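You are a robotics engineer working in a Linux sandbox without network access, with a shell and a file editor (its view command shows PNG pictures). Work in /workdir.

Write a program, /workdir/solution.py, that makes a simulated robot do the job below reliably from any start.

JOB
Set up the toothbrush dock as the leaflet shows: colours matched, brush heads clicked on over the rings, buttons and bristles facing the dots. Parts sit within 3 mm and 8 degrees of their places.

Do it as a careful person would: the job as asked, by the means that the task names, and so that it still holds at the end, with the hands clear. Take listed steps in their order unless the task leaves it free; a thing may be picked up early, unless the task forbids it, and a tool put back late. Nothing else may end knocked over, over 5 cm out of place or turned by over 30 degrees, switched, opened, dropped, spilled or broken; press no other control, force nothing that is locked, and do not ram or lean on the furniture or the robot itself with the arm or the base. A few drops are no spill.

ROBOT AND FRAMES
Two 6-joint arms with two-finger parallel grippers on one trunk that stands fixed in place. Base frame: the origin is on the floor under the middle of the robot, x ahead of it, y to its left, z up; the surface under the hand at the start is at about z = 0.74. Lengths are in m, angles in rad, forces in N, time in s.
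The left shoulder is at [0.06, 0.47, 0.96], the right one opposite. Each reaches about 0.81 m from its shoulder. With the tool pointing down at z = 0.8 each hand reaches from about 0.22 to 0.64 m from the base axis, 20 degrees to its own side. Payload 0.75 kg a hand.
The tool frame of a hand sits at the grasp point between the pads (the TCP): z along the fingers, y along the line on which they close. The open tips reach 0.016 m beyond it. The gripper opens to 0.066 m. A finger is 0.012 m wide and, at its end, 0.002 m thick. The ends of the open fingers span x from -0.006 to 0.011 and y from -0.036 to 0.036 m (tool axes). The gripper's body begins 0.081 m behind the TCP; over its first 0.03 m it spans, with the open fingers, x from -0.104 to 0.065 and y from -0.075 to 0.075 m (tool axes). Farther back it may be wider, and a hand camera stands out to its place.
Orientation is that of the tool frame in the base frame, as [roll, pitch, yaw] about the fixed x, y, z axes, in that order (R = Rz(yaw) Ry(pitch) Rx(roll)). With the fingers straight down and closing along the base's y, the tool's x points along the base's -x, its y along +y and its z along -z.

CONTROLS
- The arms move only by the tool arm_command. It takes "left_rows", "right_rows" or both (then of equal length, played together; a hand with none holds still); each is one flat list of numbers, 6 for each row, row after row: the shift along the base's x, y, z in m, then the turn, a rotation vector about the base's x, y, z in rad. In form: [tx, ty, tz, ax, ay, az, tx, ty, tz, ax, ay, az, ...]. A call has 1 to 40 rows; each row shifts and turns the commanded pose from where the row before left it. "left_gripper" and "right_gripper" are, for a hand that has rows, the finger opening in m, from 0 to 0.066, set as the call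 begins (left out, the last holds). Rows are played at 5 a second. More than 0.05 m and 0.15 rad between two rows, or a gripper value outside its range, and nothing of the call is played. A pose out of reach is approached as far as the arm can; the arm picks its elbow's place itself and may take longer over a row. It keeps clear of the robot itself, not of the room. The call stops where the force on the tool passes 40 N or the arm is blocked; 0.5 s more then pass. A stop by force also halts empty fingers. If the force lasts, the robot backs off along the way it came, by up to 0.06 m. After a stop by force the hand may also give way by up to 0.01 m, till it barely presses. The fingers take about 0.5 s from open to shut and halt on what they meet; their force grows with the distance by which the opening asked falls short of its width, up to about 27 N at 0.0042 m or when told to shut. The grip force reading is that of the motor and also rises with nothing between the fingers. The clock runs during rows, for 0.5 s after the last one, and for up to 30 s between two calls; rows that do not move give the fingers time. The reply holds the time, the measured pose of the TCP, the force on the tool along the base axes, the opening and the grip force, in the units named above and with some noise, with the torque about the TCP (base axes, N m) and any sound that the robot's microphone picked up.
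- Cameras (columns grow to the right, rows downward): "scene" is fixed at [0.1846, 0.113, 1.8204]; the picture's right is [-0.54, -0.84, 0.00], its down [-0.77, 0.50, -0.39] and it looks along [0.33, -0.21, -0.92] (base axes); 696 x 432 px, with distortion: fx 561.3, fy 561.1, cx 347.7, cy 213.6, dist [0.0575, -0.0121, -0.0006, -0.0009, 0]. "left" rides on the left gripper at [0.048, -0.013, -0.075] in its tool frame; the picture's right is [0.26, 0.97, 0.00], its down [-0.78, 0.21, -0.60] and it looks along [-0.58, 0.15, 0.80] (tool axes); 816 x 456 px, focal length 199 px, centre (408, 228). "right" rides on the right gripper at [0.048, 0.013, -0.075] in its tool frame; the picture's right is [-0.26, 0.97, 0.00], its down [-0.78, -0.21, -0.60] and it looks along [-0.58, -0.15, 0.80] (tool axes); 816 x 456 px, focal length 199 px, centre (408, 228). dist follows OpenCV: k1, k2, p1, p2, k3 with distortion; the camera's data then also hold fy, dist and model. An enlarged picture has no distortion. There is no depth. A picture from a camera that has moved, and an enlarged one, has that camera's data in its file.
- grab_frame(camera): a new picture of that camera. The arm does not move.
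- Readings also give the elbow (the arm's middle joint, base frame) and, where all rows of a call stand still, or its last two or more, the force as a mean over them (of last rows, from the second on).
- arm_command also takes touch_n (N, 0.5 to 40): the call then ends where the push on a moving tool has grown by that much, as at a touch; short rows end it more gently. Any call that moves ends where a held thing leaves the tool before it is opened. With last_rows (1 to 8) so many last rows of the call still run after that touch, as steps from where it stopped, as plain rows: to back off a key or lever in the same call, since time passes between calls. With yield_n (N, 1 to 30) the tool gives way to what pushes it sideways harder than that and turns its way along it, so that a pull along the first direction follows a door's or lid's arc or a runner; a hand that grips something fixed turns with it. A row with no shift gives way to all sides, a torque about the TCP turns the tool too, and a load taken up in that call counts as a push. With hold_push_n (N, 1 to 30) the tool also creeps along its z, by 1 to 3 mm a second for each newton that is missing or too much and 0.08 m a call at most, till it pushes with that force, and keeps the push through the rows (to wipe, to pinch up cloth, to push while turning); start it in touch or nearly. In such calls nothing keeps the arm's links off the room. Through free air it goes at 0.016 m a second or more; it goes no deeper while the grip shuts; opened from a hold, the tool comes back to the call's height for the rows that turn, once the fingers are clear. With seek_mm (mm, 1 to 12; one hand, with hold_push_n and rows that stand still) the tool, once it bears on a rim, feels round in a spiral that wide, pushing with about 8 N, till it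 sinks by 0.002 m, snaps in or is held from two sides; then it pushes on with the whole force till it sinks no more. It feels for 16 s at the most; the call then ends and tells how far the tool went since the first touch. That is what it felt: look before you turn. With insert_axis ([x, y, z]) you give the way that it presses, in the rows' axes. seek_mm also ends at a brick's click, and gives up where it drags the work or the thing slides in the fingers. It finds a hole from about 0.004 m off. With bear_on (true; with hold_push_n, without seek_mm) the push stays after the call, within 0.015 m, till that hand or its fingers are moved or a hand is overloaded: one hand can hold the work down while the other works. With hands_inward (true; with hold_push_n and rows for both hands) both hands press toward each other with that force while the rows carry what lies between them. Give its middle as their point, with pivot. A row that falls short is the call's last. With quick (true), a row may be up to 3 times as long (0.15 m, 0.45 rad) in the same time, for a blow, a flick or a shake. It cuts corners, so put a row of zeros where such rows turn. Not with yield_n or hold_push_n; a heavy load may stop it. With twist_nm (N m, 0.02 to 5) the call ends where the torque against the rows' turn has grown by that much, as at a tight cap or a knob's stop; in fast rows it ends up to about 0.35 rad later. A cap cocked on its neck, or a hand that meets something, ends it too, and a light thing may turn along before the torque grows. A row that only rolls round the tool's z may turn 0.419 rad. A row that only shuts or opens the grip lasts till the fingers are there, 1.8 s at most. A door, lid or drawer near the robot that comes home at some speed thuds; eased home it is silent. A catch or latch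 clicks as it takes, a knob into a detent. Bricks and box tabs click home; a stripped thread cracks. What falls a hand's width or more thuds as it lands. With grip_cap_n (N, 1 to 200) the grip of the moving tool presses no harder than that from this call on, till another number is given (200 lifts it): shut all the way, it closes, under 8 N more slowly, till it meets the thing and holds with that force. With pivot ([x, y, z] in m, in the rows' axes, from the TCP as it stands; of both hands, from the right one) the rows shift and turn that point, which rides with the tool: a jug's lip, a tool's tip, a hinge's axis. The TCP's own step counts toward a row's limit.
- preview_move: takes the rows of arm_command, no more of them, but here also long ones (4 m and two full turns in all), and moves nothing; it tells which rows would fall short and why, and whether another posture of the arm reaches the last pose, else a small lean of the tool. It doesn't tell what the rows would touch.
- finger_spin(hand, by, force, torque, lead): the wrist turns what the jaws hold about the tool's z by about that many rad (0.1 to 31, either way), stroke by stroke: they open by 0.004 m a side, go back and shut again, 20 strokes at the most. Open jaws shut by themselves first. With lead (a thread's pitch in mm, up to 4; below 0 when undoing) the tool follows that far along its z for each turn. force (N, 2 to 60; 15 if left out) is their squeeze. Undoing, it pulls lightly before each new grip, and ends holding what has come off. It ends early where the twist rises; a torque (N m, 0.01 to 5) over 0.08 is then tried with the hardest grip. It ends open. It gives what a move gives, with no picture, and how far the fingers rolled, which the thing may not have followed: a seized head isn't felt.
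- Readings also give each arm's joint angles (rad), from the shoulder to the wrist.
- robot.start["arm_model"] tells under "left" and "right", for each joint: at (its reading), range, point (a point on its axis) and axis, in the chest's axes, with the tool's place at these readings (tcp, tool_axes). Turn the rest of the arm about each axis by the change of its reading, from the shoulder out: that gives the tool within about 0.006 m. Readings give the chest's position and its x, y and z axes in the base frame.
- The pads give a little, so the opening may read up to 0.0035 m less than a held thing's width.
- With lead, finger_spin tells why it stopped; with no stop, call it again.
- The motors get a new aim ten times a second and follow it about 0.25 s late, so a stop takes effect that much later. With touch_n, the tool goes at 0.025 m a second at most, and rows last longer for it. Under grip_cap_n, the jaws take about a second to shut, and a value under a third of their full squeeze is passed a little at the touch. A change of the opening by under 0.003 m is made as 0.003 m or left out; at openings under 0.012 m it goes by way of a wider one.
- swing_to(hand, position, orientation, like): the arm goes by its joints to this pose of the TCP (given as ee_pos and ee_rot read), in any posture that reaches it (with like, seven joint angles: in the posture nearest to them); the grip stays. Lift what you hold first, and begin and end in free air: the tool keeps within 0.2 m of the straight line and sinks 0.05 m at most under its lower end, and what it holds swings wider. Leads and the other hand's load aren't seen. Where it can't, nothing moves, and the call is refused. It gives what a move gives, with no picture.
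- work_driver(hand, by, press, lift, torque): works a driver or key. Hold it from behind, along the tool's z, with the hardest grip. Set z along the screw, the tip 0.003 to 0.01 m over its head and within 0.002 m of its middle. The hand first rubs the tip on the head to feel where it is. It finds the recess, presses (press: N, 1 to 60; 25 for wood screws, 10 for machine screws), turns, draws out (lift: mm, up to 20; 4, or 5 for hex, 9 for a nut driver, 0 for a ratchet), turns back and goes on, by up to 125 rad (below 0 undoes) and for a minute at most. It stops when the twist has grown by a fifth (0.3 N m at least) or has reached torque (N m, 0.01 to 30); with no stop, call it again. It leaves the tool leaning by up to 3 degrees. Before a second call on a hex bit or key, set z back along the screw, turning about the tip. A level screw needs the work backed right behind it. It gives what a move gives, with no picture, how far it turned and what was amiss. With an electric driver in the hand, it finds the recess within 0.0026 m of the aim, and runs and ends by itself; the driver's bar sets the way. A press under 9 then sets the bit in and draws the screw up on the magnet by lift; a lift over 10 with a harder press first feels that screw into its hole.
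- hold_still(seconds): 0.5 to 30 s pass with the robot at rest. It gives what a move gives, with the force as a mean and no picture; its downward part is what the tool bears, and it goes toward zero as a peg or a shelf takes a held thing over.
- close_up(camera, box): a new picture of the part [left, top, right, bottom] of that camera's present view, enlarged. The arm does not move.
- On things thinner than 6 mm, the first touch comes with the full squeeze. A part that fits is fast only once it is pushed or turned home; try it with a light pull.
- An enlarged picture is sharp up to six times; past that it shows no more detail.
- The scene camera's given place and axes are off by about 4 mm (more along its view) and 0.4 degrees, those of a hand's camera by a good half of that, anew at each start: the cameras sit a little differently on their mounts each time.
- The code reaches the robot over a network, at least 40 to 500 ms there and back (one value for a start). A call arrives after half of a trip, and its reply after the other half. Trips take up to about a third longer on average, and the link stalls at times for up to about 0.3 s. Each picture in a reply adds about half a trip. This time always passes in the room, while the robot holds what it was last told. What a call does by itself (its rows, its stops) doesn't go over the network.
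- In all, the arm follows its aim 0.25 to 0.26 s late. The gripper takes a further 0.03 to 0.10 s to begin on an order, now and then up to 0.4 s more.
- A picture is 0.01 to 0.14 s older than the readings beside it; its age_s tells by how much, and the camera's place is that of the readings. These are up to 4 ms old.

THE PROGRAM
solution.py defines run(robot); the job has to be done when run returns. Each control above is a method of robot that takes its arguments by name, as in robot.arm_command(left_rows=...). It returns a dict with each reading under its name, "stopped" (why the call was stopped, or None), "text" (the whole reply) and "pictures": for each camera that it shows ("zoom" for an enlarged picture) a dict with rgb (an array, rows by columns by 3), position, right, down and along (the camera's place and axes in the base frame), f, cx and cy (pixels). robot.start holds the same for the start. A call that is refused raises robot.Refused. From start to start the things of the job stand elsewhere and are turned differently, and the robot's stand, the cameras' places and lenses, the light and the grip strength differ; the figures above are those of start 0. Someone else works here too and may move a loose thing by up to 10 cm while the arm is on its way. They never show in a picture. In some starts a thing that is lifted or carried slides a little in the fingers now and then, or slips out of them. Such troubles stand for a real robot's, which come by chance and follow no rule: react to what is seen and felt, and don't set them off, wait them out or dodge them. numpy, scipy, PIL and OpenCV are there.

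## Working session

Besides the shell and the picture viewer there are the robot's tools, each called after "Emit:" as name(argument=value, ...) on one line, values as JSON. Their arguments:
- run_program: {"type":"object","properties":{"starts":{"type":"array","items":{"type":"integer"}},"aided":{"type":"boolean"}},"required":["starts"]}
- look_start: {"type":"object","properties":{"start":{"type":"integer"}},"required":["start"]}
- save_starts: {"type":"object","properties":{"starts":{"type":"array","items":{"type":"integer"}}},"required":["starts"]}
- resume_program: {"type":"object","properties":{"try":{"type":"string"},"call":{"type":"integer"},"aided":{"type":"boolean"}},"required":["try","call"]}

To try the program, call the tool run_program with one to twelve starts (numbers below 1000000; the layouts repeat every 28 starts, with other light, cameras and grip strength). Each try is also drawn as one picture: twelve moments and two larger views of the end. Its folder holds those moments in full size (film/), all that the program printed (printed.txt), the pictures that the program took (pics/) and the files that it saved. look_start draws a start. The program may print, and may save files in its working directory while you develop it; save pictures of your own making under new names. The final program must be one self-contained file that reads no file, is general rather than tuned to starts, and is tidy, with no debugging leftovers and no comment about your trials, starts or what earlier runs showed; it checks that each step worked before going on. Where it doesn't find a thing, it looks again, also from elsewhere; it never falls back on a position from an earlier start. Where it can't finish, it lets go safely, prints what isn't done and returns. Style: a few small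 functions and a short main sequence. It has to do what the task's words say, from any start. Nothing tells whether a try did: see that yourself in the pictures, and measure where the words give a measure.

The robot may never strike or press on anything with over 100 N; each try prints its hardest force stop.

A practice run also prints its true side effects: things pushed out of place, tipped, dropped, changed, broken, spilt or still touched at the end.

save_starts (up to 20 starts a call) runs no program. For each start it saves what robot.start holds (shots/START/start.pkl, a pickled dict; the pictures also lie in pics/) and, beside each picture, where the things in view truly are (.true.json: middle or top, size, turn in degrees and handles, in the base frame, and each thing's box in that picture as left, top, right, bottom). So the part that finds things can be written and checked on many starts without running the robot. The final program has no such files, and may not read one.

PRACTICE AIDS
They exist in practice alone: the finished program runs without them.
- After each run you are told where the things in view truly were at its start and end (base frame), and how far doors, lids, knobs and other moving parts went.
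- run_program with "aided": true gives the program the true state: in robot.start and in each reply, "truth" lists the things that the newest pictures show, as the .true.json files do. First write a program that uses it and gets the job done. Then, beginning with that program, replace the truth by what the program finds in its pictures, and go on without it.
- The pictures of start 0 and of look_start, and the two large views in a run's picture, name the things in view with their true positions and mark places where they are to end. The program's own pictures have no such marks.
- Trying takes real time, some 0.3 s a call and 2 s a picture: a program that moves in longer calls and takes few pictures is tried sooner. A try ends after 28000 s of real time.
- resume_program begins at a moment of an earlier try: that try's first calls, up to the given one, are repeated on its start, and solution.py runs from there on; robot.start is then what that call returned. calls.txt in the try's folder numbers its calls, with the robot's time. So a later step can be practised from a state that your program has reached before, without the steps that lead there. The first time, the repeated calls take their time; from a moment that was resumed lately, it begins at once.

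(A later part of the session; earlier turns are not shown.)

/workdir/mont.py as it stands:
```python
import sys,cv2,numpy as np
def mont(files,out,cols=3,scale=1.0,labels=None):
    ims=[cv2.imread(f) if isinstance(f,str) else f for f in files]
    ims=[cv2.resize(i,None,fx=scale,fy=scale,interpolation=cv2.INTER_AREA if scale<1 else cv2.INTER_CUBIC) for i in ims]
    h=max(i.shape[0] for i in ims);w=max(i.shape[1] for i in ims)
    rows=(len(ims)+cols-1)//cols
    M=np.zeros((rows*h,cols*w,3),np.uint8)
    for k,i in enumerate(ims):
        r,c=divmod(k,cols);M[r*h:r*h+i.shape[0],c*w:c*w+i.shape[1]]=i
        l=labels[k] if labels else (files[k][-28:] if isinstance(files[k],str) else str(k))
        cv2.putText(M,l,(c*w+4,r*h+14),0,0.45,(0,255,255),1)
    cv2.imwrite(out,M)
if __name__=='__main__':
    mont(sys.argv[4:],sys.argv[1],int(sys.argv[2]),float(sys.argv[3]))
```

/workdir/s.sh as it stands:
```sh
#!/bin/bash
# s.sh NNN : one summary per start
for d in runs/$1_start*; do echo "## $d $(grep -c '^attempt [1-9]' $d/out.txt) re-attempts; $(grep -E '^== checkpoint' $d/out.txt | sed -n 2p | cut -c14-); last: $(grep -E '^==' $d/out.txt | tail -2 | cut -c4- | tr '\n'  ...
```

```bash
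cd /workdir && awk '/^>> pink handle left 1.0/{f=1} f{print} /^attempt 4/{if(f)exit}' runs/042_start107/out.txt | cut -c1-140 | tail -52
```

```text
  t098 c269 dock 0.86 [-0.1 -0.3  0.3 -0.4 -0.1 -0.1] z3.4 TRUE [ 2.1  7.6 -0.4] dyaw 0.1 tilt 0
attempt 0 pink handle [-0.6 -2.3 22.4 -3.8  2.7  2.2]
  h 27.4 [-0.7 -0.8 29.3 -1.7 -2.7  7.3] [1.0, -0.3, 0.6]
  t099 c273 pink handle 0.80 [ 0.   0.   0.  -0.2 -0.1 -0.5] z1.0 TRUE [1.8 7.2 0.1] dyaw 1.8 tilt 0
  t100 c274 dock 0.86 [-0.1  0.2 -0.1 -0.   0.   0.2] z3.6 TRUE [ 2.2  7.4 -0.3] dyaw 0.1 tilt 0
  h 24.7 [-0.8 -0.7 25.8 -1.7 -3.1  5.4] [1.0, -0.8, 2.0]
  h 21.5 [-1.3 -0.5 22.  -1.6 -3.6  2.2] [0.2, -1.1, 1.1]
  h 21.5 [-0.4 -0.7 20.4 -3.9 -2.5  0.3] [-4.7, 6.0, 0.6]
  h 21.5 [-0.8  0.7 19.4 -0.2 -1.7 -4.4] [4.1, -6.8, -3.5]
  h 21.5 [ 2.  -0.  24.1 -1.8 -7.  -0.9] [-0.7, -0.6, -3.9]
  h 21.5 [-1.2  2.  19.  -1.9 -1.1 -0.3] [2.6, -2.2, -3.3]
  h 18.3 [ 0.5 -0.9 22.9 -6.7 -6.1 -1.2] [-5.7, 6.9, -0.3]
  t101 c282 pink handle 0.79 [ 0.   0.  -0.   0.3  0.1  4.7] z1.0 TRUE [1.7 7.6 0. ] dyaw 0.9 tilt 1
  t102 c283 dock 0.87 [-0.   0.  -0.2  0.  -0.  -0.1] z3.3 TRUE [ 2.2  7.4 -0.1] dyaw 0.1 tilt 0
attempt 1 pink handle [ 0.1 -1.1 23.2 -6.8 -6.4  3.8]
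  h 28.2 [-1.  -0.1 30.5 -2.9  1.8 -2. ] [0.8, 0.2, 1.0]
  t103 c287 pink handle 0.84 [-0.  -0.1 -0.  -1.1  0.1 -1.2] z1.0 TRUE [ 1.7  7.4 -0.5] dyaw 1.3 tilt 0
  t104 c288 dock 0.83 [ 0.1 -0.1  0.2  0.4 -0.2  0.1] z3.6 TRUE [ 2.1  7.5 -0.3] dyaw 0.1 tilt 0
  h 24.7 [ 1.   0.6 25.5 -2.6 -1.8  1.4] [0.7, -1.1, 1.7]
  h 21.5 [ 0.3  1.3 20.3 -0.8 -3.1  7.8] [0.9, -0.3, 1.9]
  h 21.5 [-0.4 -0.4 20.6 -1.4 -1.   0.5] [-5.6, 6.2, 0.6]
  h 18.3 [ 0.6 -1.8 20.1 -5.4 -2.3 -0.7] [-5.2, 6.3, -0.3]
  h 15.1 [  0.6  -3.5  19.2 -15.   -1.7   4.2] [2.9, -1.3, 7.0]
  h 11.9 [  2.1  -6.4  19.1 -35.5  -2.8   9. ] [2.0, -2.2, 11.1]
  t105 c295 pink handle 0.76 [ 0.   0.1 -0.  -0.   0.1  5. ] z1.0 TRUE [ 2.   7.1 -0.3] dyaw 1.3 tilt 2
  t106 c296 dock 0.87 [ 0.2  0.5 -0.1 -0.7  0.2  0. ] z3.3 TRUE [ 2.   7.1 -0.1] dyaw 0.1 tilt 0
attempt 2 pink handle [  1.5  -7.   19.7 -34.9  -5.2  12.9]
  h 25.0 [-0.2  1.  27.6 -0.9 -3.8  2.6] [1.1, -0.7, 0.5]
  t107 c300 pink handle 0.81 [-0.  -0.   0.   0.5  0.4 -2. ] z1.0 TRUE [ 2.3  8.  -0.4] dyaw 1.1 tilt 0
  t108 c301 dock 0.87 [-0.1 -0.3  0.2  0.7 -0.1 -0.1] z3.4 TRUE [ 2.1  7.4 -0.3] dyaw 0.1 tilt 0
  h 21.5 [-0.5  0.5 21.1 -0.3  0.7  2.1] [-4.7, 5.9, -0.1]
  h 21.5 [ 0.1  0.2 21.4 -1.4 -0.4 -1.3] [-3.9, 4.7, 0.2]
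  h 18.3 [ 0.7  0.8 17.8  1.9 -1.8 -0.7] [0.1, 0.6, 0.4]
  h 15.1 [ 0.8  0.1 16.5  0.3 -3.5  0.9] [-2.2, 3.4, 4.0]
  h 11.9 [ 0.8 -0.8 16.6 -2.8 -2.1  2.8] [-1.4, 3.6, 5.1]
  t109 c307 pink handle 0.73 [ 0.2 -0.   0.1  5.9  0.5 -3.9] z1.0 TRUE [ 1.8  7.4 -0.3] dyaw 1.1 tilt 1
  t110 c308 dock 0.89 [ 0.2 -0.1 -0.1  0.   0.1  0.1] z3.1 TRUE [ 1.9  7.5 -0.2] dyaw 0.1 tilt 0
attempt 3 pink handle [ 0.8 -1.9 17.4 -1.5 -2.5  0.8]
  h 25.0 [-1.1  0.8 26.  -0.7  5.8  6.3] [0.6, -1.6, 1.0]
  t111 c312 pink handle 0.82 [-0.6  1.8 -0.  18.   5.8  1.5] z1.0 TRUE [ 2.5  6.8 -0.1] dyaw 0.6 tilt 1
  t112 c313 dock 0.88 [-0.1  0.4 -0.  -0.2 -0.1  0.1] z3.3 TRUE [ 2.   7.1 -0.2] dyaw 0.1 tilt 0
  h 21.5 [ 0.2  0.7 24.4 10.4  4.9  8.3] [-0.9, 2.2, 0.7]
  h 21.5 [-1.4  0.9 19.  16.4  7.1  7.3] [-0.8, 1.3, 0.0]
  h 21.5 [-1.2  0.8 18.8 16.6  5.4  6.7] [-5.0, 5.8, -0.8]
  h 21.5 [-1.9 -0.3 21.5 19.5  4.5  4.9] [2.2, -1.1, -4.7]
  h 21.5 [-2.5 -1.2 23.  16.2  6.5  2.9] [-3.1, 3.3, 0.2]
  h 18.3 [-2.4 -1.1 19.5 12.4  5.5  1.2] [-0.5, -0.6, 0.3]
  h 15.1 [-0.3 -0.4 17.2 10.8  2.6  1.7] [0.1, -0.2, 2.6]
  h 11.9 [ 0.6 -0.2 16.5  9.9  2.6  3.9] [-0.5, 2.0, 5.4]
  t113 c322 pink handle 0.75 [ 0.4 -0.7  0.1 -2.4 -1.9 -1. ] z1.0 TRUE [ 1.6  8.6 -0.1] dyaw 0.9 tilt 0
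  t114 c323 dock 0.87 [ 0.2 -0.4  0.1  0.2  0.2 -0.1] z3.1 TRUE [ 1.9  7.5 -0.3] dyaw 0.1 tilt 0
attempt 4 pink handle [ 0.5 -1.2 17.4  4.7  0.2  4.4]
```

Emit:
run_program(starts=[112,114,121,122,123,124,126,127,130,134,136,138], aided=true)

```text
start 112: the program ran to its end; ended at 2141 s after 1446 calls; force stops 0; side effects: none; picture: runs/043_start112/film.png
truly, at the start (base frame, m): toothbrush dock middle [0.525, -0.069, 0.761], turned 63.0 degrees; teal toothbrush handle middle [0.511, 0.287, 0.82], turned -87.0 degrees; teal marker ring middle [0.523, -0.503, 0.744], turned -129.0 degrees; pink toothbrush handle middle [0.587, 0.181, 0.82], turned -87.0 degrees; pink marker ring middle [0.394, -0.352, 0.749], turned 96.0 degrees; blue toothbrush handle middle [0.517, 0.177, 0.82], turned -87.0 degrees; blue marker ring middle [0.421, -0.321, 0.749], turned -9.0 degrees; yellow toothbrush handle middle [0.581, 0.291, 0.82], turned -87.0 degrees; yellow marker ring middle [0.353, -0.233, 0.744], turned -122.0 degrees; rinse beaker middle [0.604, -0.337, 0.786], turned 3.0 degrees; sand timer middle [0.687, 0.368, 0.78], turned 67.0 degrees; brush head middle [0.51, -0.3, 0.785], turned -90.0 degrees; brush head middle [0.51, -0.344, 0.785], turned -90.0 degrees; brush head middle [0.51, -0.388, 0.785], turned -90.0 degrees; brush head middle [0.51, -0.432, 0.785], turned -90.0 degrees; brush head tray middle [0.507, -0.366, 0.749], turned -90.0 degrees
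truly, at the end (base frame, m): toothbrush dock middle [0.526, -0.069, 0.761], turned 63.0 degrees; teal toothbrush handle middle [0.481, -0.143, 0.837], turned 63.0 degrees; teal marker ring middle [0.482, -0.143, 0.891], turned 176.0 degrees; pink toothbrush handle middle [0.501, -0.104, 0.837], turned 62.0 degrees; pink marker ring middle [0.501, -0.104, 0.891], turned 160.0 degrees; blue toothbrush handle middle [0.521, -0.065, 0.837], turned 63.0 degrees; blue marker ring middle [0.521, -0.065, 0.891], turned 114.0 degrees; yellow toothbrush handle middle [0.541, -0.025, 0.837], turned 62.0 degrees; yellow marker ring middle [0.541, -0.026, 0.891], turned 121.0 degrees; rinse beaker middle [0.576, 0.029, 0.803], turned 153.0 degrees; sand timer middle [0.463, -0.179, 0.802], turned 84.0 degrees; brush head middle [0.543, -0.026, 0.935], turned 61.0 degrees; brush head middle [0.523, -0.066, 0.936], turned 61.0 degrees; brush head middle [0.503, -0.105, 0.935], turned 65.0 degrees; brush head middle [0.484, -0.144, 0.935], turned 61.0 degrees; brush head tray middle [0.506, -0.364, 0.749], turned -90.0 degrees

start 114: the program ran to its end; ended at 1212 s after 734 calls; force stops 0; side effects: none; picture: runs/043_start114/film.png
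truly, at the start (base frame, m): toothbrush dock middle [0.492, -0.039, 0.761], turned -26.0 degrees; teal toothbrush handle middle [0.474, 0.287, 0.82], turned -81.0 degrees; teal marker ring middle [0.341, -0.5, 0.744], turned 22.0 degrees; pink toothbrush handle middle [0.559, 0.189, 0.82], turned -81.0 degrees; pink marker ring middle [0.473, -0.452, 0.749], turned -179.0 degrees; blue toothbrush handle middle [0.49, 0.178, 0.82], turned -81.0 degrees; blue marker ring middle [0.414, -0.222, 0.744], turned 24.0 degrees; yellow toothbrush handle middle [0.543, 0.297, 0.82], turned -81.0 degrees; yellow marker ring middle [0.431, -0.507, 0.744], turned 56.0 degrees; rinse beaker middle [0.698, -0.272, 0.781], turned -99.0 degrees; sand timer middle [0.364, 0.204, 0.785], turned -96.0 degrees; brush head middle [0.518, -0.299, 0.785], turned -90.0 degrees; brush head middle [0.518, -0.343, 0.785], turned -90.0 degrees; brush head middle [0.518, -0.387, 0.785], turned -90.0 degrees; brush head middle [0.518, -0.431, 0.785], turned -90.0 degrees; handle tray middle [0.477, 0.232, 0.748], turned -81.0 degrees
truly, at the end (base frame, m): toothbrush dock middle [0.492, -0.039, 0.761], turned -26.0 degrees; teal toothbrush handle middle [0.418, 0.005, 0.837], turned -28.0 degrees; teal marker ring middle [0.418, 0.005, 0.891], turned 175.0 degrees; pink toothbrush handle middle [0.457, -0.015, 0.837], turned -27.0 degrees; pink marker ring middle [0.457, -0.015, 0.891], turned 137.0 degrees; blue toothbrush handle middle [0.497, -0.034, 0.837], turned -25.0 degrees; blue marker ring middle [0.496, -0.035, 0.891], turned 148.0 degrees; yellow toothbrush handle middle [0.536, -0.054, 0.837], turned -26.0 degrees; yellow marker ring middle [0.536, -0.054, 0.891], turned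 -30.0 degrees; rinse beaker middle [0.59, -0.087, 0.803], turned -21.0 degrees; sand timer middle [0.382, 0.022, 0.802], turned -165.0 degrees; brush head middle [0.535, -0.056, 0.935], turned -28.0 degrees; brush head middle [0.496, -0.036, 0.935], turned -25.0 degrees; brush head middle [0.456, -0.017, 0.935], turned -30.0 degrees; brush head middle [0.417, 0.003, 0.935], turned -29.0 degrees; brush head tray middle [0.522, -0.362, 0.749], turned -91.0 degrees

start 121: the program ran to its end; ended at 1916 s after 1046 calls; force stops 1, the hardest at 46 N; side effects: none; picture: runs/043_start121/film.png
truly, at the start (base frame, m): toothbrush dock middle [0.458, -0.053, 0.761], turned 15.0 degrees; teal toothbrush handle middle [0.459, 0.327, 0.82], turned -94.0 degrees; teal marker ring middle [0.403, -0.386, 0.749], turned 92.0 degrees; pink toothbrush handle middle [0.52, 0.212, 0.82], turned -94.0 degrees; pink marker ring middle [0.544, -0.428, 0.749], turned -47.0 degrees; blue toothbrush handle middle [0.451, 0.218, 0.82], turned -94.0 degrees; blue marker ring middle [0.404, -0.271, 0.749], turned 148.0 degrees; yellow toothbrush handle middle [0.529, 0.322, 0.82], turned -94.0 degrees; yellow marker ring middle [0.425, -0.427, 0.749], turned 80.0 degrees; rinse beaker middle [0.586, -0.326, 0.786], turned 163.0 degrees; sand timer middle [0.451, 0.13, 0.78], turned 12.0 degrees; brush head middle [0.51, -0.299, 0.785], turned -92.0 degrees; brush head middle [0.509, -0.343, 0.785], turned -92.0 degrees; brush head middle [0.508, -0.387, 0.785], turned -92.0 degrees; brush head middle [0.507, -0.431, 0.785], turned -92.0 degrees; handle tray middle [0.45, 0.273, 0.748], turned -94.0 degrees
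truly, at the end (base frame, m): toothbrush dock middle [0.458, -0.053, 0.761], turned 15.0 degrees; teal toothbrush handle middle [0.373, -0.069, 0.837], turned 14.0 degrees; teal marker ring middle [0.373, -0.07, 0.891], turned -155.0 degrees; pink toothbrush handle middle [0.416, -0.058, 0.837], turned 15.0 degrees; pink marker ring middle [0.416, -0.058, 0.891], turned -136.0 degrees; blue toothbrush handle middle [0.458, -0.046, 0.837], turned 15.0 degrees; blue marker ring middle [0.458, -0.046, 0.891], turned 105.0 degrees; yellow toothbrush handle middle [0.501, -0.035, 0.837], turned 15.0 degrees; yellow marker ring middle [0.501, -0.035, 0.891], turned 53.0 degrees; rinse beaker middle [0.564, -0.025, 0.803], turned 153.0 degrees; sand timer middle [0.335, -0.08, 0.802], turned 80.0 degrees; brush head middle [0.501, -0.037, 0.935], turned 18.0 degrees; brush head middle [0.459, -0.049, 0.935], turned 15.0 degrees; brush head middle [0.416, -0.06, 0.935], turned 16.0 degrees; brush head middle [0.374, -0.071, 0.935], turned 15.0 degrees; brush head tray middle [0.508, -0.364, 0.749], turned -92.0 degrees

start 122: the program ran to its end; ended at 1433 s after 825 calls; force stops 0; side effects: none; picture: runs/043_start122/film.png
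truly, at the start (base frame, m): toothbrush dock middle [0.53, -0.058, 0.761], turned -105.0 degrees; teal toothbrush handle middle [0.422, 0.291, 0.82], turned -93.0 degrees; teal marker ring middle [0.429, -0.348, 0.749], turned -172.0 degrees; pink toothbrush handle middle [0.487, 0.178, 0.82], turned -93.0 degrees; pink marker ring middle [0.297, -0.408, 0.744], turned -36.0 degrees; blue toothbrush handle middle [0.417, 0.182, 0.82], turned -93.0 degrees; blue marker ring middle [0.32, -0.133, 0.744], turned -157.0 degrees; yellow toothbrush handle middle [0.492, 0.288, 0.82], turned -93.0 degrees; yellow marker ring middle [0.311, -0.498, 0.744], turned -31.0 degrees; rinse beaker middle [0.636, -0.341, 0.781], turned 12.0 degrees; sand timer middle [0.454, 0.383, 0.78], turned -9.0 degrees; brush head middle [0.468, -0.299, 0.785], turned -90.0 degrees; brush head middle [0.468, -0.343, 0.785], turned -90.0 degrees; brush head middle [0.468, -0.387, 0.785], turned -90.0 degrees; brush head middle [0.468, -0.431, 0.785], turned -90.0 degrees; brush head tray middle [0.465, -0.365, 0.749], turned -90.0 degrees
truly, at the end (base frame, m): toothbrush dock middle [0.53, -0.058, 0.761], turned -105.0 degrees; teal toothbrush handle middle [0.558, 0.024, 0.837], turned -106.0 degrees; teal marker ring middle [0.559, 0.024, 0.891], turned -83.0 degrees; pink toothbrush handle middle [0.547, -0.019, 0.837], turned -105.0 degrees; pink marker ring middle [0.547, -0.019, 0.891], turned 88.0 degrees; blue toothbrush handle middle [0.536, -0.061, 0.837], turned -105.0 degrees; blue marker ring middle [0.536, -0.061, 0.891], turned -52.0 degrees; yellow toothbrush handle middle [0.524, -0.104, 0.837], turned -105.0 degrees; yellow marker ring middle [0.524, -0.104, 0.891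], turned -75.0 degrees; rinse beaker middle [0.503, -0.164, 0.803], turned 49.0 degrees; sand timer middle [0.569, 0.062, 0.802], turned 169.0 degrees; brush head middle [0.522, -0.103, 0.935], turned -104.0 degrees; brush head middle [0.534, -0.061, 0.935], turned -105.0 degrees; brush head middle [0.545, -0.018, 0.935], turned -104.0 degrees; brush head middle [0.556, 0.024, 0.935], turned -108.0 degrees; brush head tray middle [0.469, -0.365, 0.749], turned -90.0 degrees

start 123: the program ran to its end; ended at 1147 s after 739 calls; force stops 0; side effects: none; picture: runs/043_start123/film.png
truly, at the start (base frame, m): toothbrush dock middle [0.389, -0.06, 0.761], turned 53.0 degrees; teal toothbrush handle middle [0.437, 0.286, 0.82], turned -89.0 degrees; teal marker ring middle [0.388, -0.505, 0.744], turned 6.0 degrees; pink toothbrush handle middle [0.508, 0.177, 0.82], turned -89.0 degrees; pink marker ring middle [0.515, -0.428, 0.749], turned -159.0 degrees; blue toothbrush handle middle [0.439, 0.176, 0.82], turned -89.0 degrees; blue marker ring middle [0.413, -0.254, 0.744], turned -109.0 degrees; yellow toothbrush handle middle [0.507, 0.287, 0.82], turned -89.0 degrees; yellow marker ring middle [0.509, -0.46, 0.749], turned 108.0 degrees; rinse beaker middle [0.553, -0.339, 0.786], turned -163.0 degrees; sand timer middle [0.395, 0.239, 0.785], turned -33.0 degrees; brush head middle [0.457, -0.303, 0.785], turned -89.0 degrees; brush head middle [0.458, -0.347, 0.785], turned -89.0 degrees; brush head middle [0.459, -0.391, 0.785], turned -89.0 degrees; brush head middle [0.46, -0.435, 0.785], turned -89.0 degrees; handle tray middle [0.433, 0.231, 0.748], turned -89.0 degrees
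truly, at the end (base frame, m): toothbrush dock middle [0.389, -0.06, 0.761], turned 53.0 degrees; teal toothbrush handle middle [0.333, -0.125, 0.837], turned 54.0 degrees; teal marker ring middle [0.333, -0.125, 0.891], turned -46.0 degrees; pink toothbrush handle middle [0.359, -0.09, 0.837], turned 53.0 degrees; pink marker ring middle [0.359, -0.09, 0.891], turned 151.0 degrees; blue toothbrush handle middle [0.385, -0.054, 0.837], turned 54.0 degrees; blue marker ring middle [0.386, -0.054, 0.891], turned 33.0 degrees; yellow toothbrush handle middle [0.412, -0.019, 0.837], turned 53.0 degrees; yellow marker ring middle [0.412, -0.019, 0.891], turned -49.0 degrees; rinse beaker middle [0.455, 0.028, 0.803], turned 57.0 degrees; sand timer middle [0.309, -0.158, 0.802], turned 95.0 degrees; brush head middle [0.413, -0.02, 0.935], turned 53.0 degrees; brush head middle [0.387, -0.056, 0.935], turned 54.0 degrees; brush head middle [0.361, -0.091, 0.935], turned 56.0 degrees; brush head middle [0.335, -0.126, 0.935], turned 54.0 degrees; brush head tray middle [0.457, -0.368, 0.749], turned -89.0 degrees

start 124: the program ran to its end; ended at 1294 s after 557 calls; force stops 0; side effects: none; picture: runs/043_start124/film.png
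truly, at the start (base frame, m): toothbrush dock middle [0.554, -0.098, 0.761], turned 49.0 degrees; teal toothbrush handle middle [0.52, 0.27, 0.82], turned -90.0 degrees; teal marker ring middle [0.475, -0.401, 0.749], turned 49.0 degrees; pink toothbrush handle middle [0.59, 0.16, 0.82], turned -90.0 degrees; pink marker ring middle [0.445, -0.547, 0.744], turned -158.0 degrees; blue toothbrush handle middle [0.52, 0.16, 0.82], turned -90.0 degrees; blue marker ring middle [0.37, -0.195, 0.744], turned -178.0 degrees; yellow toothbrush handle middle [0.59, 0.27, 0.82], turned -90.0 degrees; yellow marker ring middle [0.462, -0.467, 0.749], turned 146.0 degrees; rinse beaker middle [0.59, -0.385, 0.786], turned -67.0 degrees; sand timer middle [0.341, 0.169, 0.78], turned -155.0 degrees; brush head middle [0.506, -0.343, 0.785], turned -88.0 degrees; brush head middle [0.507, -0.387, 0.785], turned -88.0 degrees; brush head middle [0.509, -0.431, 0.785], turned -88.0 degrees; brush head middle [0.51, -0.475, 0.785], turned -88.0 degrees; brush head tray middle [0.505, -0.409, 0.749], turned -88.0 degrees
truly, at the end (base frame, m): toothbrush dock middle [0.554, -0.098, 0.761], turned 49.0 degrees; teal toothbrush handle middle [0.493, -0.159, 0.837], turned 52.0 degrees; teal marker ring middle [0.475, -0.401, 0.749], turned 49.0 degrees; pink toothbrush handle middle [0.522, -0.126, 0.837], turned 49.0 degrees; pink marker ring middle [0.445, -0.547, 0.744], turned -158.0 degrees; blue toothbrush handle middle [0.551, -0.093, 0.837], turned 49.0 degrees; blue marker ring middle [0.37, -0.195, 0.744], turned -178.0 degrees; yellow toothbrush handle middle [0.579, -0.059, 0.837], turned 52.0 degrees; yellow marker ring middle [0.58, -0.058, 0.895], turned 121.0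 degrees; rinse beaker middle [0.59, -0.385, 0.786], turned -67.0 degrees; sand timer middle [0.341, 0.169, 0.78], turned -155.0 degrees; brush head middle [0.506, -0.343, 0.785], turned -88.0 degrees; brush head middle [0.507, -0.387, 0.785], turned -88.0 degrees; brush head middle [0.509, -0.431, 0.785], turned -88.0 degrees; brush head middle [0.51, -0.475, 0.785], turned -88.0 degrees; brush head tray middle [0.505, -0.409, 0.749], turned -88.0 degrees

start 126: the program ran to its end; ended at 1666 s after 826 calls; force stops 0; side effects: none; picture: runs/043_start126/film.png
truly, at the start (base frame, m): toothbrush dock middle [0.439, -0.07, 0.761], turned 24.0 degrees; teal toothbrush handle middle [0.47, 0.37, 0.82], turned -90.0 degrees; teal marker ring middle [0.512, -0.388, 0.749], turned 88.0 degrees; pink toothbrush handle middle [0.54, 0.26, 0.82], turned -90.0 degrees; pink marker ring middle [0.333, -0.458, 0.744], turned -108.0 degrees; blue toothbrush handle middle [0.47, 0.26, 0.82], turned -90.0 degrees; blue marker ring middle [0.346, -0.241, 0.749], turned -115.0 degrees; yellow toothbrush handle middle [0.54, 0.37, 0.82], turned -90.0 degrees; yellow marker ring middle [0.599, -0.453, 0.744], turned -75.0 degrees; rinse beaker middle [0.636, -0.346, 0.781], turned 130.0 degrees; sand timer middle [0.461, 0.172, 0.78], turned -179.0 degrees; brush head middle [0.445, -0.242, 0.785], turned -92.0 degrees; brush head middle [0.444, -0.286, 0.785], turned -92.0 degrees; brush head middle [0.442, -0.33, 0.785], turned -92.0 degrees; brush head middle [0.441, -0.374, 0.785], turned -92.0 degrees; brush head tray middle [0.44, -0.308, 0.749], turned -92.0 degrees
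truly, at the end (base frame, m): toothbrush dock middle [0.439, -0.07, 0.761], turned 24.0 degrees; teal toothbrush handle middle [0.357, -0.099, 0.837], turned 24.0 degrees; teal marker ring middle [0.357, -0.099, 0.891], turned 28.0 degrees; pink toothbrush handle middle [0.398, -0.081, 0.837], turned 26.0 degrees; pink marker ring middle [0.398, -0.081, 0.891], turned -160.0 degrees; blue toothbrush handle middle [0.438, -0.063, 0.837], turned 25.0 degrees; blue marker ring middle [0.438, -0.064, 0.891], turned 2.0 degrees; yellow toothbrush handle middle [0.479, -0.046, 0.837], turned 23.0 degrees; yellow marker ring middle [0.479, -0.046, 0.891], turned -62.0 degrees; rinse beaker middle [0.539, -0.025, 0.803], turned 169.0 degrees; sand timer middle [0.321, -0.115, 0.802], turned 111.0 degrees; brush head middle [0.479, -0.047, 0.935], turned 25.0 degrees; brush head middle [0.439, -0.065, 0.935], turned 26.0 degrees; brush head middle [0.399, -0.083, 0.935], turned 25.0 degrees; brush head middle [0.358, -0.101, 0.935], turned 25.0 degrees; brush head tray middle [0.439, -0.309, 0.749], turned -92.0 degrees

start 127: the program ran to its end; ended at 970 s after 318 calls; force stops 0; side effects: none; picture: runs/043_start127/film.png
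truly, at the start (base frame, m): toothbrush dock middle [0.53, -0.08, 0.761], turned 34.0 degrees; teal toothbrush handle middle [0.483, 0.328, 0.82], turned -91.0 degrees; teal marker ring middle [0.347, -0.437, 0.744], turned 124.0 degrees; pink toothbrush handle middle [0.55, 0.216, 0.82], turned -91.0 degrees; pink marker ring middle [0.405, -0.501, 0.744], turned 166.0 degrees; blue toothbrush handle middle [0.48, 0.218, 0.82], turned -91.0 degrees; blue marker ring middle [0.409, -0.289, 0.749], turned 59.0 degrees; yellow toothbrush handle middle [0.553, 0.326, 0.82], turned -91.0 degrees; yellow marker ring middle [0.485, -0.408, 0.749], turned 115.0 degrees; rinse beaker middle [0.685, -0.296, 0.781], turned 73.0 degrees; sand timer middle [0.484, 0.128, 0.78], turned -81.0 degrees; brush head middle [0.518, -0.299, 0.785], turned -90.0 degrees; brush head middle [0.518, -0.343, 0.785], turned -90.0 degrees; brush head middle [0.518, -0.387, 0.785], turned -90.0 degrees; brush head middle [0.518, -0.431, 0.785], turned -90.0 degrees; brush head tray middle [0.515, -0.365, 0.749], turned -90.0 degrees
truly, at the end (base frame, m): toothbrush dock middle [0.53, -0.08, 0.761], turned 34.0 degrees; teal toothbrush handle middle [0.483, 0.328, 0.82], turned -91.0 degrees; teal marker ring middle [0.347, -0.437, 0.744], turned 124.0 degrees; pink toothbrush handle middle [0.649, 0.127, 0.751], turned 173.0 degrees; pink marker ring middle [0.405, -0.501, 0.744], turned 166.0 degrees; blue toothbrush handle middle [0.529, -0.074, 0.837], turned 34.0 degrees; blue marker ring middle [0.409, -0.289, 0.749], turned 59.0 degrees; yellow toothbrush handle middle [0.565, -0.049, 0.837], turned 35.0 degrees; yellow marker ring middle [0.485, -0.408, 0.749], turned 115.0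 degrees; rinse beaker middle [0.685, -0.296, 0.781], turned 73.0 degrees; sand timer middle [0.484, 0.128, 0.78], turned -81.0 degrees; brush head middle [0.518, -0.299, 0.785], turned -90.0 degrees; brush head middle [0.518, -0.343, 0.785], turned -90.0 degrees; brush head middle [0.518, -0.387, 0.785], turned -90.0 degrees; brush head middle [0.518, -0.431, 0.785], turned -90.0 degrees; brush head tray middle [0.515, -0.365, 0.749], turned -90.0 degrees

start 130: the program ran to its end; ended at 924 s after 678 calls; force stops 0; side effects: none; picture: runs/043_start130/film.png
truly, at the start (base frame, m): toothbrush dock middle [0.542, 0.032, 0.761], turned -2.0 degrees; teal toothbrush handle middle [0.492, 0.323, 0.82], turned -93.0 degrees; teal marker ring middle [0.428, -0.478, 0.749], turned 37.0 degrees; pink toothbrush handle middle [0.556, 0.209, 0.82], turned -93.0 degrees; pink marker ring middle [0.374, -0.355, 0.744], turned -109.0 degrees; blue toothbrush handle middle [0.486, 0.213, 0.82], turned -93.0 degrees; blue marker ring middle [0.427, -0.241, 0.744], turned 43.0 degrees; yellow toothbrush handle middle [0.562, 0.319, 0.82], turned -93.0 degrees; yellow marker ring middle [0.589, -0.447, 0.749], turned -18.0 degrees; rinse beaker middle [0.691, -0.326, 0.781], turned 27.0 degrees; sand timer middle [0.456, 0.131, 0.78], turned -179.0 degrees; brush head middle [0.538, -0.321, 0.785], turned -90.0 degrees; brush head middle [0.538, -0.365, 0.785], turned -90.0 degrees; brush head middle [0.539, -0.409, 0.785], turned -90.0 degrees; brush head middle [0.539, -0.453, 0.785], turned -90.0 degrees; handle tray middle [0.484, 0.268, 0.748], turned -93.0 degrees
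truly, at the end (base frame, m): toothbrush dock middle [0.513, 0.01, 0.761], turned -7.0 degrees; teal toothbrush handle middle [0.428, 0.026, 0.837], turned -8.0 degrees; teal marker ring middle [0.428, 0.027, 0.891], turned 3.0 degrees; pink toothbrush handle middle [0.471, 0.021, 0.837], turned -6.0 degrees; pink marker ring middle [0.472, 0.022, 0.891], turned 17.0 degrees; blue toothbrush handle middle [0.515, 0.016, 0.837], turned -7.0 degrees; blue marker ring middle [0.515, 0.016, 0.891], turned -172.0 degrees; yellow toothbrush handle middle [0.559, 0.011, 0.837], turned -8.0 degrees; yellow marker ring middle [0.559, 0.011, 0.891], turned -65.0 degrees; rinse beaker middle [0.622, -0.003, 0.803], turned 108.0 degrees; sand timer middle [0.389, 0.031, 0.802], turned -37.0 degrees; brush head middle [0.559, 0.008, 0.935], turned -9.0 degrees; brush head middle [0.515, 0.014, 0.935], turned -9.0 degrees; brush head middle [0.471, 0.019, 0.935], turned -6.0 degrees; brush head middle [0.428, 0.025, 0.935], turned -7.0 degrees; brush head tray middle [0.535, -0.388, 0.749], turned -90.0 degrees

start 134: the program ran to its end; ended at 1003 s after 709 calls; force stops 0; side effects: none; picture: runs/043_start134/film.png
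truly, at the start (base frame, m): toothbrush dock middle [0.456, -0.014, 0.761], turned -5.0 degrees; teal toothbrush handle middle [0.464, 0.333, 0.82], turned -87.0 degrees; teal marker ring middle [0.607, -0.504, 0.744], turned 71.0 degrees; pink toothbrush handle middle [0.539, 0.227, 0.82], turned -87.0 degrees; pink marker ring middle [0.417, -0.496, 0.744], turned 118.0 degrees; blue toothbrush handle middle [0.469, 0.223, 0.82], turned -87.0 degrees; blue marker ring middle [0.518, -0.295, 0.749], turned 54.0 degrees; yellow toothbrush handle middle [0.534, 0.336, 0.82], turned -87.0 degrees; yellow marker ring middle [0.295, -0.28, 0.744], turned -135.0 degrees; rinse beaker middle [0.555, -0.185, 0.781], turned 170.0 degrees; sand timer middle [0.463, 0.121, 0.78], turned -78.0 degrees; brush head middle [0.468, -0.299, 0.785], turned -90.0 degrees; brush head middle [0.468, -0.343, 0.785], turned -90.0 degrees; brush head middle [0.468, -0.387, 0.785], turned -90.0 degrees; brush head middle [0.468, -0.431, 0.785], turned -90.0 degrees; handle tray middle [0.462, 0.278, 0.748], turned -87.0 degrees
truly, at the end (base frame, m): toothbrush dock middle [0.456, -0.014, 0.761], turned -5.0 degrees; teal toothbrush handle middle [0.371, -0.001, 0.837], turned -5.0 degrees; teal marker ring middle [0.371, -0.001, 0.891], turned 161.0 degrees; pink toothbrush handle middle [0.415, -0.005, 0.837], turned -5.0 degrees; pink marker ring middle [0.414, -0.005, 0.891], turned 54.0 degrees; blue toothbrush handle middle [0.459, -0.009, 0.837], turned -4.0 degrees; blue marker ring middle [0.459, -0.008, 0.891], turned -14.0 degrees; yellow toothbrush handle middle [0.502, -0.012, 0.837], turned -5.0 degrees; yellow marker ring middle [0.502, -0.012, 0.891], turned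 113.0 degrees; rinse beaker middle [0.566, -0.023, 0.803], turned 167.0 degrees; sand timer middle [0.331, 0.002, 0.802], turned 49.0 degrees; brush head middle [0.502, -0.014, 0.935], turned -6.0 degrees; brush head middle [0.458, -0.011, 0.935], turned -6.0 degrees; brush head middle [0.415, -0.007, 0.935], turned -2.0 degrees; brush head middle [0.371, -0.003, 0.935], turned -6.0 degrees; brush head tray middle [0.468, -0.361, 0.749], turned -91.0 degrees

start 136: the program ran to its end; ended at 1391 s after 842 calls; force stops 0; side effects: none; picture: runs/043_start136/film.png
truly, at the start (base frame, m): toothbrush dock middle [0.416, -0.093, 0.761], turned 68.0 degrees; teal toothbrush handle middle [0.507, 0.25, 0.82], turned -95.0 degrees; pink toothbrush handle middle [0.567, 0.135, 0.82], turned -95.0 degrees; blue toothbrush handle middle [0.497, 0.141, 0.82], turned -95.0 degrees; blue marker ring middle [0.377, -0.284, 0.744], turned -69.0 degrees; yellow toothbrush handle middle [0.576, 0.244, 0.82], turned -95.0 degrees; yellow marker ring middle [0.342, -0.504, 0.744], turned -139.0 degrees; rinse beaker middle [0.609, -0.414, 0.786], turned -90.0 degrees; sand timer middle [0.459, 0.283, 0.785], turned 76.0 degrees; brush head middle [0.532, -0.348, 0.785], turned -90.0 degrees; brush head middle [0.532, -0.392, 0.785], turned -90.0 degrees; brush head middle [0.531, -0.436, 0.785], turned -90.0 degrees; brush head middle [0.531, -0.48, 0.785], turned -90.0 degrees; brush head tray middle [0.529, -0.414, 0.749], turned -90.0 degrees; blue pyjama top middle [0.693, 0.529, 0.776], its own corners (two of the hem, then the upper outer ends) [[0.614, 0.525, 0.745], [0.686, 0.533, 0.745], [0.742, 0.431, 0.745], [0.638, 0.606, 0.745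]], the middle of its top edge [0.777, 0.506, 0.749], 20% lying open; wash tub middle [0.69, 0.52, 0.785], turned -90.0 degrees
truly, at the end (base frame, m): toothbrush dock middle [0.416, -0.093, 0.761], turned 68.0 degrees; teal toothbrush handle middle [0.378, -0.171, 0.837], turned 68.0 degrees; teal marker ring middle [0.378, -0.171, 0.891], turned 134.0 degrees; pink toothbrush handle middle [0.395, -0.13, 0.837], turned 68.0 degrees; pink marker ring middle [0.395, -0.13, 0.891], turned -94.0 degrees; blue toothbrush handle middle [0.411, -0.089, 0.837], turned 68.0 degrees; blue marker ring middle [0.411, -0.089, 0.891], turned -169.0 degrees; yellow toothbrush handle middle [0.428, -0.048, 0.837], turned 67.0 degrees; yellow marker ring middle [0.427, -0.048, 0.891], turned 163.0 degrees; rinse beaker middle [0.457, 0.009, 0.803], turned -35.0 degrees; sand timer middle [0.363, -0.208, 0.802], turned 37.0 degrees; brush head middle [0.43, -0.049, 0.935], turned 64.0 degrees; brush head middle [0.413, -0.09, 0.935], turned 68.0 degrees; brush head middle [0.397, -0.131, 0.935], turned 68.0 degrees; brush head middle [0.38, -0.171, 0.936], turned 66.0 degrees; brush head tray middle [0.531, -0.412, 0.749], turned -90.0 degrees

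start 138: the program ran to its end; ended at 937 s after 670 calls; force stops 0; side effects: none; picture: runs/043_start138/film.png
truly, at the start (base frame, m): toothbrush dock middle [0.497, 0.052, 0.761], turned -6.0 degrees; teal toothbrush handle middle [0.433, 0.328, 0.82], turned -90.0 degrees; teal marker ring middle [0.461, -0.509, 0.744], turned -25.0 degrees; pink toothbrush handle middle [0.504, 0.218, 0.82], turned -90.0 degrees; pink marker ring middle [0.421, -0.501, 0.744], turned -126.0 degrees; blue toothbrush handle middle [0.434, 0.218, 0.82], turned -90.0 degrees; blue marker ring middle [0.353, -0.227, 0.744], turned 40.0 degrees; yellow toothbrush handle middle [0.503, 0.328, 0.82], turned -90.0 degrees; yellow marker ring middle [0.562, -0.451, 0.749], turned 87.0 degrees; rinse beaker middle [0.636, -0.398, 0.781], turned -1.0 degrees; sand timer middle [0.483, 0.261, 0.785], turned 154.0 degrees; brush head middle [0.468, -0.299, 0.785], turned -90.0 degrees; brush head middle [0.468, -0.343, 0.785], turned -90.0 degrees; brush head middle [0.468, -0.387, 0.785], turned -90.0 degrees; brush head middle [0.468, -0.431, 0.785], turned -90.0 degrees; brush head tray middle [0.465, -0.365, 0.749], turned -90.0 degrees
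truly, at the end (base frame, m): toothbrush dock middle [0.466, 0.031, 0.761], turned -16.0 degrees; teal toothbrush handle middle [0.385, 0.06, 0.837], turned -17.0 degrees; teal marker ring middle [0.385, 0.06, 0.891], turned -84.0 degrees; pink toothbrush handle middle [0.428, 0.048, 0.837], turned -15.0 degrees; pink marker ring middle [0.428, 0.049, 0.891], turned 159.0 degrees; blue toothbrush handle middle [0.47, 0.037, 0.837], turned -17.0 degrees; blue marker ring middle [0.47, 0.036, 0.891], turned 177.0 degrees; yellow toothbrush handle middle [0.512, 0.025, 0.837], turned -17.0 degrees; yellow marker ring middle [0.513, 0.025, 0.891], turned 44.0 degrees; rinse beaker middle [0.573, 0.002, 0.803], turned 120.0 degrees; sand timer middle [0.347, 0.071, 0.802], turned 110.0 degrees; brush head middle [0.512, 0.023, 0.935], turned -17.0 degrees; brush head middle [0.469, 0.035, 0.935], turned -18.0 degrees; brush head middle [0.427, 0.046, 0.935], turned -22.0 degrees; brush head middle [0.385, 0.059, 0.935], turned -17.0 degrees; brush head tray middle [0.47, -0.363, 0.749], turned -89.0 degrees
```

```bash
cd /workdir && ./s.sh 043 7
```

```text
## runs/043_start112 33 re-attempts;  229 survey 950; last: checkpoint 1445 timer 3956 END  The dock is set up. 
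      2 Trying again: the blue handle does not go in
      1 Trying again: the teal handle does not go in
## runs/043_start114 4 re-attempts;  91 survey 294; last: checkpoint 733 timer 2025 END  The dock is set up. 
## runs/043_start121 11 re-attempts;  114 survey 572; last: checkpoint 1044 timer 2954 END  The dock is set up. 
      1 Trying again: the fingers did not get round the beaker
      1 Trying again: the timer does not go in
      1 Trying again: the dock is not where it was
      1   !! c935 left ['stopped in row 5 (left hand): the force on the tool passed its limit at 46 N (the readings are from after the sto
      1 Trying again: stopped in row 5 (left hand): the force on the tool passed its limit at 46 N (the readings are from after the stop) 
      1 Trying again: the timer has slid in the fingers
## runs/043_start122 5 re-attempts;  162 survey 646; last: checkpoint 824 beaker 2679 END  The dock is set up. 
## runs/043_start123 0 re-attempts;  128 survey 433; last: checkpoint 738 timer 2295 END  The dock is set up. 
## runs/043_start124 0 re-attempts;  112 survey 387; last: checkpoint 378 teal handle 2069 END  Stopped: the yellow ring was not found Not in place: teal ring, pink ring, blue ring, yellow ring, teal brush head, pink brush he 
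      1 Trying again: the yellow ring is not where it was
## runs/043_start126 3 re-attempts;  94 survey 328; last: checkpoint 825 timer 2748 END  The dock is set up. 
      1 Trying again: the blue ring is not where it was
## runs/043_start127 0 re-attempts;  103 survey 336; last: checkpoint 233 blue handle 1039 END  Stopped: too many tries Not in place: teal handle, pink handle, teal ring, pink ring, blue ring, yellow ring, teal 
      1   !! c246 left ['stopped in row 7 (left hand): the held thing left the tool; the commanded pose is now the measured one'] stopped 
      1 Trying again: stopped in row 7 (left hand): the held thing left the tool; the commanded pose is now the measured one
     13 Trying again: the pink handle is not where it was
## runs/043_start130 1 re-attempts;  89 survey 333; last: checkpoint 677 timer 1707 END  The dock is set up. 
      1 >> drag 1000.0277777777778 6.2940412293576005 left [ 2.  6. 22.] [ -28.2  -16.9    0.     0.    -0.  -261.8] lean 20
      1 Trying again: the tray's rim is in the way
## runs/043_start134 4 re-attempts;  88 survey 316; last: checkpoint 708 timer 1803 END  The dock is set up. 
      1 Trying again: the pink handle has slid in the fingers
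## runs/043_start136 1 re-attempts;  88 survey 254; last: checkpoint 841 timer 2939 END  The dock is set up. 
## runs/043_start138 1 re-attempts;  100 survey 423; last: checkpoint 669 timer 1761 END  The dock is set up. 
      1 >> drag 1000.0277777777778 3.5123447340930687 left [ 2.  6. 22.] [ -28.6  -16.9    0.     0.     0.  -261.8] lean 20
```

```bash
cd /workdir && awk '/^>> yellow ring/{f=1} f{print}' runs/043_start124/out.txt | cut -c1-150 | head -64
```

```text
>> yellow ring right 2.5 yellow ring [-1.5 -2.6 18.4] lean 30
  t139 c380 yellow ring 0.96 [-1.  -1.2  1.8  0.3 -0.1 -0. ] z6.0 TRUE [ 4.6 -2.5 -1.5] dyaw 146.4 tilt 0
  t140 c382 yellow ring 0.97 [-0.6 -0.5 -0.4  1.6  2.5 -0.5] z6.0 TRUE [ 5.2 -2.  -1.2] dyaw 146.5 tilt 0
  t141 c384 yellow ring 0.92 [ 0.   0.  -0.2  2.3 -0.7 -0.2] z6.0 TRUE [ 5.1 -2.  -0.9] dyaw 146.5 tilt 0
  t142 c386 yellow ring 0.78 [ 0.2 -0.1 -0.3  4.1 -5.6 -0.3] z6.0 TRUE [ 5.  -1.9 -0.6] dyaw 146.5 tilt 0
pick miss [ 0.4 -0.4  0.3]
width 16.5 17.5
  t143 c389 yellow ring 0.90 [  0.8   1.1   1.3   9.5 -12.5   0. ] z5.3 TRUE [ 5.3 -2.4 -1.1] dyaw 146.2 tilt 1
  > 2.1 yellow ring
  t144 c391 yellow ring 0.90 [-0.1 -0.1  0.  -3.3  8.3 -0. ] z5.4 TRUE [ 6.  -2.9  1.2] dyaw 145.7 tilt 1
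  t145 c392 yellow handle 0.81 [-0.5  0.8 -0.2 -1.6  2.5  5.9] z2.5 TRUE [ 6.7 -2.2  0.9] dyaw 3.0 tilt 0
  h 30.0 [ 0.7  0.4 33.5 -1.6 -3.9 -3.3] [-0.7, -0.6, -1.4]
  t146 c395 yellow ring 0.85 [ 0.   0.  -0.   1.4 -0.5  0. ] z5.4 TRUE [ 6.8 -2.2  0.5] dyaw 145.6 tilt 0
  t147 c396 yellow handle 0.79 [-0.1 -0.1 -0.3 -1.5  1.8  4.1] z2.3 TRUE [ 6.7 -2.3  1.1] dyaw 3.1 tilt 0
  h 26.0 [ 0.9  0.5 28.5  3.5 -9.6 -2.6] [8.0, 7.2, 0.9]
  h 22.8 [-0.1 -0.5 19.8 -0.8 -6.5 -2.9] [7.9, 6.6, 1.0]
  h 19.6 [  0.6   0.5  19.9   2.5 -12.8  -2.6] [-2.0, -1.4, 1.1]
  h 16.4 [  0.4  -0.7  14.3  -0.  -12.1   0.2] [7.5, 7.4, 0.3]
  h 13.2 [-0.  -0.8  9.6 -5.5 -7.4 -2.8] [-3.1, -2.1, 0.3]
  h 10.0 [  0.8   0.2  11.7  -2.5 -10.2  -2.3] [-7.4, -7.0, -0.6]
  h 10.0 [-0.5 -1.1 10.7 -4.4 -9.  -2.9] [8.5, 6.8, 1.0]
  h 10.0 [ -0.8   0.2   9.9  -3.3 -10.7  -3. ] [-6.4, -4.9, -0.8]
  h 10.0 [ -0.7   0.4   9.7  -3.3 -10.7  -3. ] [-4.4, -4.1, 0.2]
  h 10.0 [ -0.6   0.5   9.7  -2.8 -11.5  -3. ] [-7.4, -6.1, -0.8]
  h 6.8 [-0.9  0.1  4.  -8.6 -4.6 -1.4] [-4.2, -3.2, -0.4]
  h 3.6 [ 1.1  1.1  3.7 -9.5 -1.6 -0.7] [-5.0, -3.9, 0.4]
  h 0.4 [ 1.5  1.1  3.7 -9.1 -3.8 -1.2] [4.7, 4.4, -0.5]
  h -2.8 [ 1.6  1.   4.1 -7.9 -5.4 -1.3] [3.1, 2.1, -0.7]
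  t148 c411 yellow ring 0.75 [-0.4 -0.2  0.2 -5.7  9.7 -0. ] z5.4 TRUE [ 7.5 -2.1  0.1] dyaw 145.5 tilt 1
  t149 c412 yellow handle 0.89 [ 0.7  0.5  0.   0.8 -0.   0.9] z1.8 TRUE [ 6.9 -2.7  1.1] dyaw 2.3 tilt 1
attempt 0 yellow ring [  0.3   0.3   4.4 -14.5   5.8  -2.2]
  t150 c416 yellow handle 0.84 [-1.2 -0.8  0.4 -1.3 -3.   2.3] z2.4 TRUE [ 7.3 -2.   0.7] dyaw 2.2 tilt 0
  t151 c417 yellow ring 0.30 [  1.    0.5  -0.5 -15.5  -3.    0.1] z6.0 TRUE [ 7.2 -1.6  4.4] dyaw 146.3 tilt 25
Trying again: the yellow ring is not where it was
  t152 c420 yellow ring no 33/90/116 col 0.71 z5.1 at [574.2 -54.8 889. ] yaw 49 tilt 0 lead -24 TRUE [ 5.8 -3.2  2.3] dyaw 72.0 tilt 25
  t153 c422 yellow ring no 24/104/117 col 0.75 z5.1 at [573.5 -55.7 888.6] yaw 50 tilt 0 lead -56 TRUE [ 6.6 -2.3  2.6] dyaw 71.2 tilt 25
  t154 c424 yellow ring no 28/92/116 col 0.70 z5.1 at [574.3 -55.2 888.4] yaw 49 tilt 0 lead -36 TRUE [ 5.7 -2.8  2.8] dyaw 71.8 tilt 25
  t155 c548 yellow ring no 20/117/117 col 0.29 z6.0 at [744.5 622.  740.1] yaw 0 tilt 0 lead -77 TRUE [-164.5 -680.   151.2] dyaw 121.0 tilt 25
  t156 c550 yellow ring maybe 50/94/94 col 0.53 z6.0 at [736.7 617.1 750.1] yaw 17 tilt 96 lead 6 TRUE [-157.9 -671.5  145.3] dyaw 104.1 tilt 25
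  t157 c552 yellow ring no 27/95/95 col 0.03 z6.0 at [744.4 603.9 750.2] yaw -10 tilt 97 lead -41 TRUE [-163.9 -658.2  145.2] dyaw 130.7 tilt 25
  t158 c554 yellow ring no 0/99/99 col 0.00 z6.0 at [730.6 620.7 750.1] yaw 17 tilt 96 lead -99 TRUE [-151.7 -675.2  145.3] dyaw 104.1 tilt 25
  t159 c556 yellow ring no 6/76/76 col 0.02 z5.9 at [727.9 625.7 750. ] yaw 16 tilt 104 lead -64 TRUE [-148.9 -680.2  145.9] dyaw 104.8 tilt 25
Stopped: the yellow ring was not found
Not in place: teal ring, pink ring, blue ring, yellow ring, teal brush head, pink brush head, blue brush head, yellow brush head, beaker, timer
== END
```

```bash
cd /workdir && R=runs/043_start124; python3 mont.py v/a.png 2 0.8 $R/t148.jpg $R/t151.jpg $R/t152.jpg $R/t153.jpg; awk '/^== checkpoint 233/{f=1} f{print}' runs/043_start127/out.txt | cut -c1-170 | head -30
```

```text
== checkpoint 233 blue handle 1039
>> pink handle left 9.4 spot [ 0.   0.  82.9] lean 30
  t087 c236 pink handle 0.87 [ 1.2  0.9  1.8 -0.2 -1.4 -2.7] z2.6 TRUE [-1.7  2.5 -0.8] dyaw 0.9 tilt 0
  t088 c238 pink handle 0.79 [-0.4  0.6 -0.5  7.8  1.  -4.4] z1.8 TRUE [-1.4  2.5 -0.3] dyaw 1.2 tilt 0
  t089 c240 pink handle 0.89 [ 0.3  0.  -0.   2.2 -1.9 -4.8] z1.5 TRUE [-1.6  2.7 -0.2] dyaw 1.4 tilt 0
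  t090 c242 pink handle 0.89 [-0.1 -0.1 -0.1 -4.7  0.5 -2.7] z1.0 TRUE [-1.6  2.4 -0.2] dyaw 1.6 tilt 0
pick miss [ 0.2 -0.4 -0.4]
width 21.2 22.0
  t091 c245 pink handle 0.87 [-0.  -1.5  0.3  0.9 -0.4 -3.9] z1.0 TRUE [-0.7  2.4 -0.7] dyaw 2.0 tilt 0
  > 9.3 spot
  !! c246 left ['stopped in row 7 (left hand): the held thing left the tool; the commanded pose is now the measured one'] stopped in row 7 (left hand): the held thing lef
Trying again: stopped in row 7 (left hand): the held thing left the tool; the commanded pose is now the measured one
  t092 c257 pink handle OK 246/306/306 col 0.67 z5.7 at [656.6 200.5 756.9] yaw 173 tilt 90 lead 4 TRUE [ 1.4 -0.  -5.7] dyaw -0.1 tilt 90
>> pink handle right 1006.3 pink handle [  0.    0.  112.9] lean 30
Trying again: the pink handle is not where it was
  t093 c262 pink handle OK 235/309/309 col 0.73 z4.7 at [657.3 199.  756.6] yaw 173 tilt 90 lead 2 TRUE [ 0.4  1.5 -4.9] dyaw -0.1 tilt 90
>> pink handle right 1006.3 pink handle [  0.    0.  112.9] lean 30
Trying again: the pink handle is not where it was
  t094 c267 pink handle OK 248/307/307 col 0.74 z4.7 at [657.4 199.4 756. ] yaw 173 tilt 90 lead 16 TRUE [ 0.7  1.  -5.2] dyaw 0.2 tilt 90
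>> pink handle right 1006.2 pink handle [  0.    0.  112.9] lean 30
Trying again: the pink handle is not where it was
  t095 c272 pink handle OK 249/306/306 col 0.74 z4.7 at [657.3 199.3 756. ] yaw 173 tilt 90 lead 23 TRUE [ 0.7  1.2 -5.2] dyaw 0.1 tilt 90
>> pink handle right 1006.2 pink handle [  0.    0.  112.9] lean 30
Trying again: the pink handle is not where it was
  t096 c277 pink handle OK 240/307/307 col 0.74 z4.7 at [657.5 199.2 756.1] yaw 173 tilt 90 lead 9 TRUE [ 0.6  1.3 -5.2] dyaw 0.2 tilt 90
>> pink handle right 1006.2 pink handle [  0.    0.  112.9] lean 30
Trying again: the pink handle is not where it was
  t097 c282 pink handle OK 251/306/306 col 0.74 z4.7 at [657.5 199.4 756. ] yaw 173 tilt 90 lead 30 TRUE [ 0.6  1.  -5.3] dyaw 0.1 tilt 90
>> pink handle right 1006.2 pink handle [  0.    0.  112.9] lean 30
Trying again: the pink handle is not where it was
```

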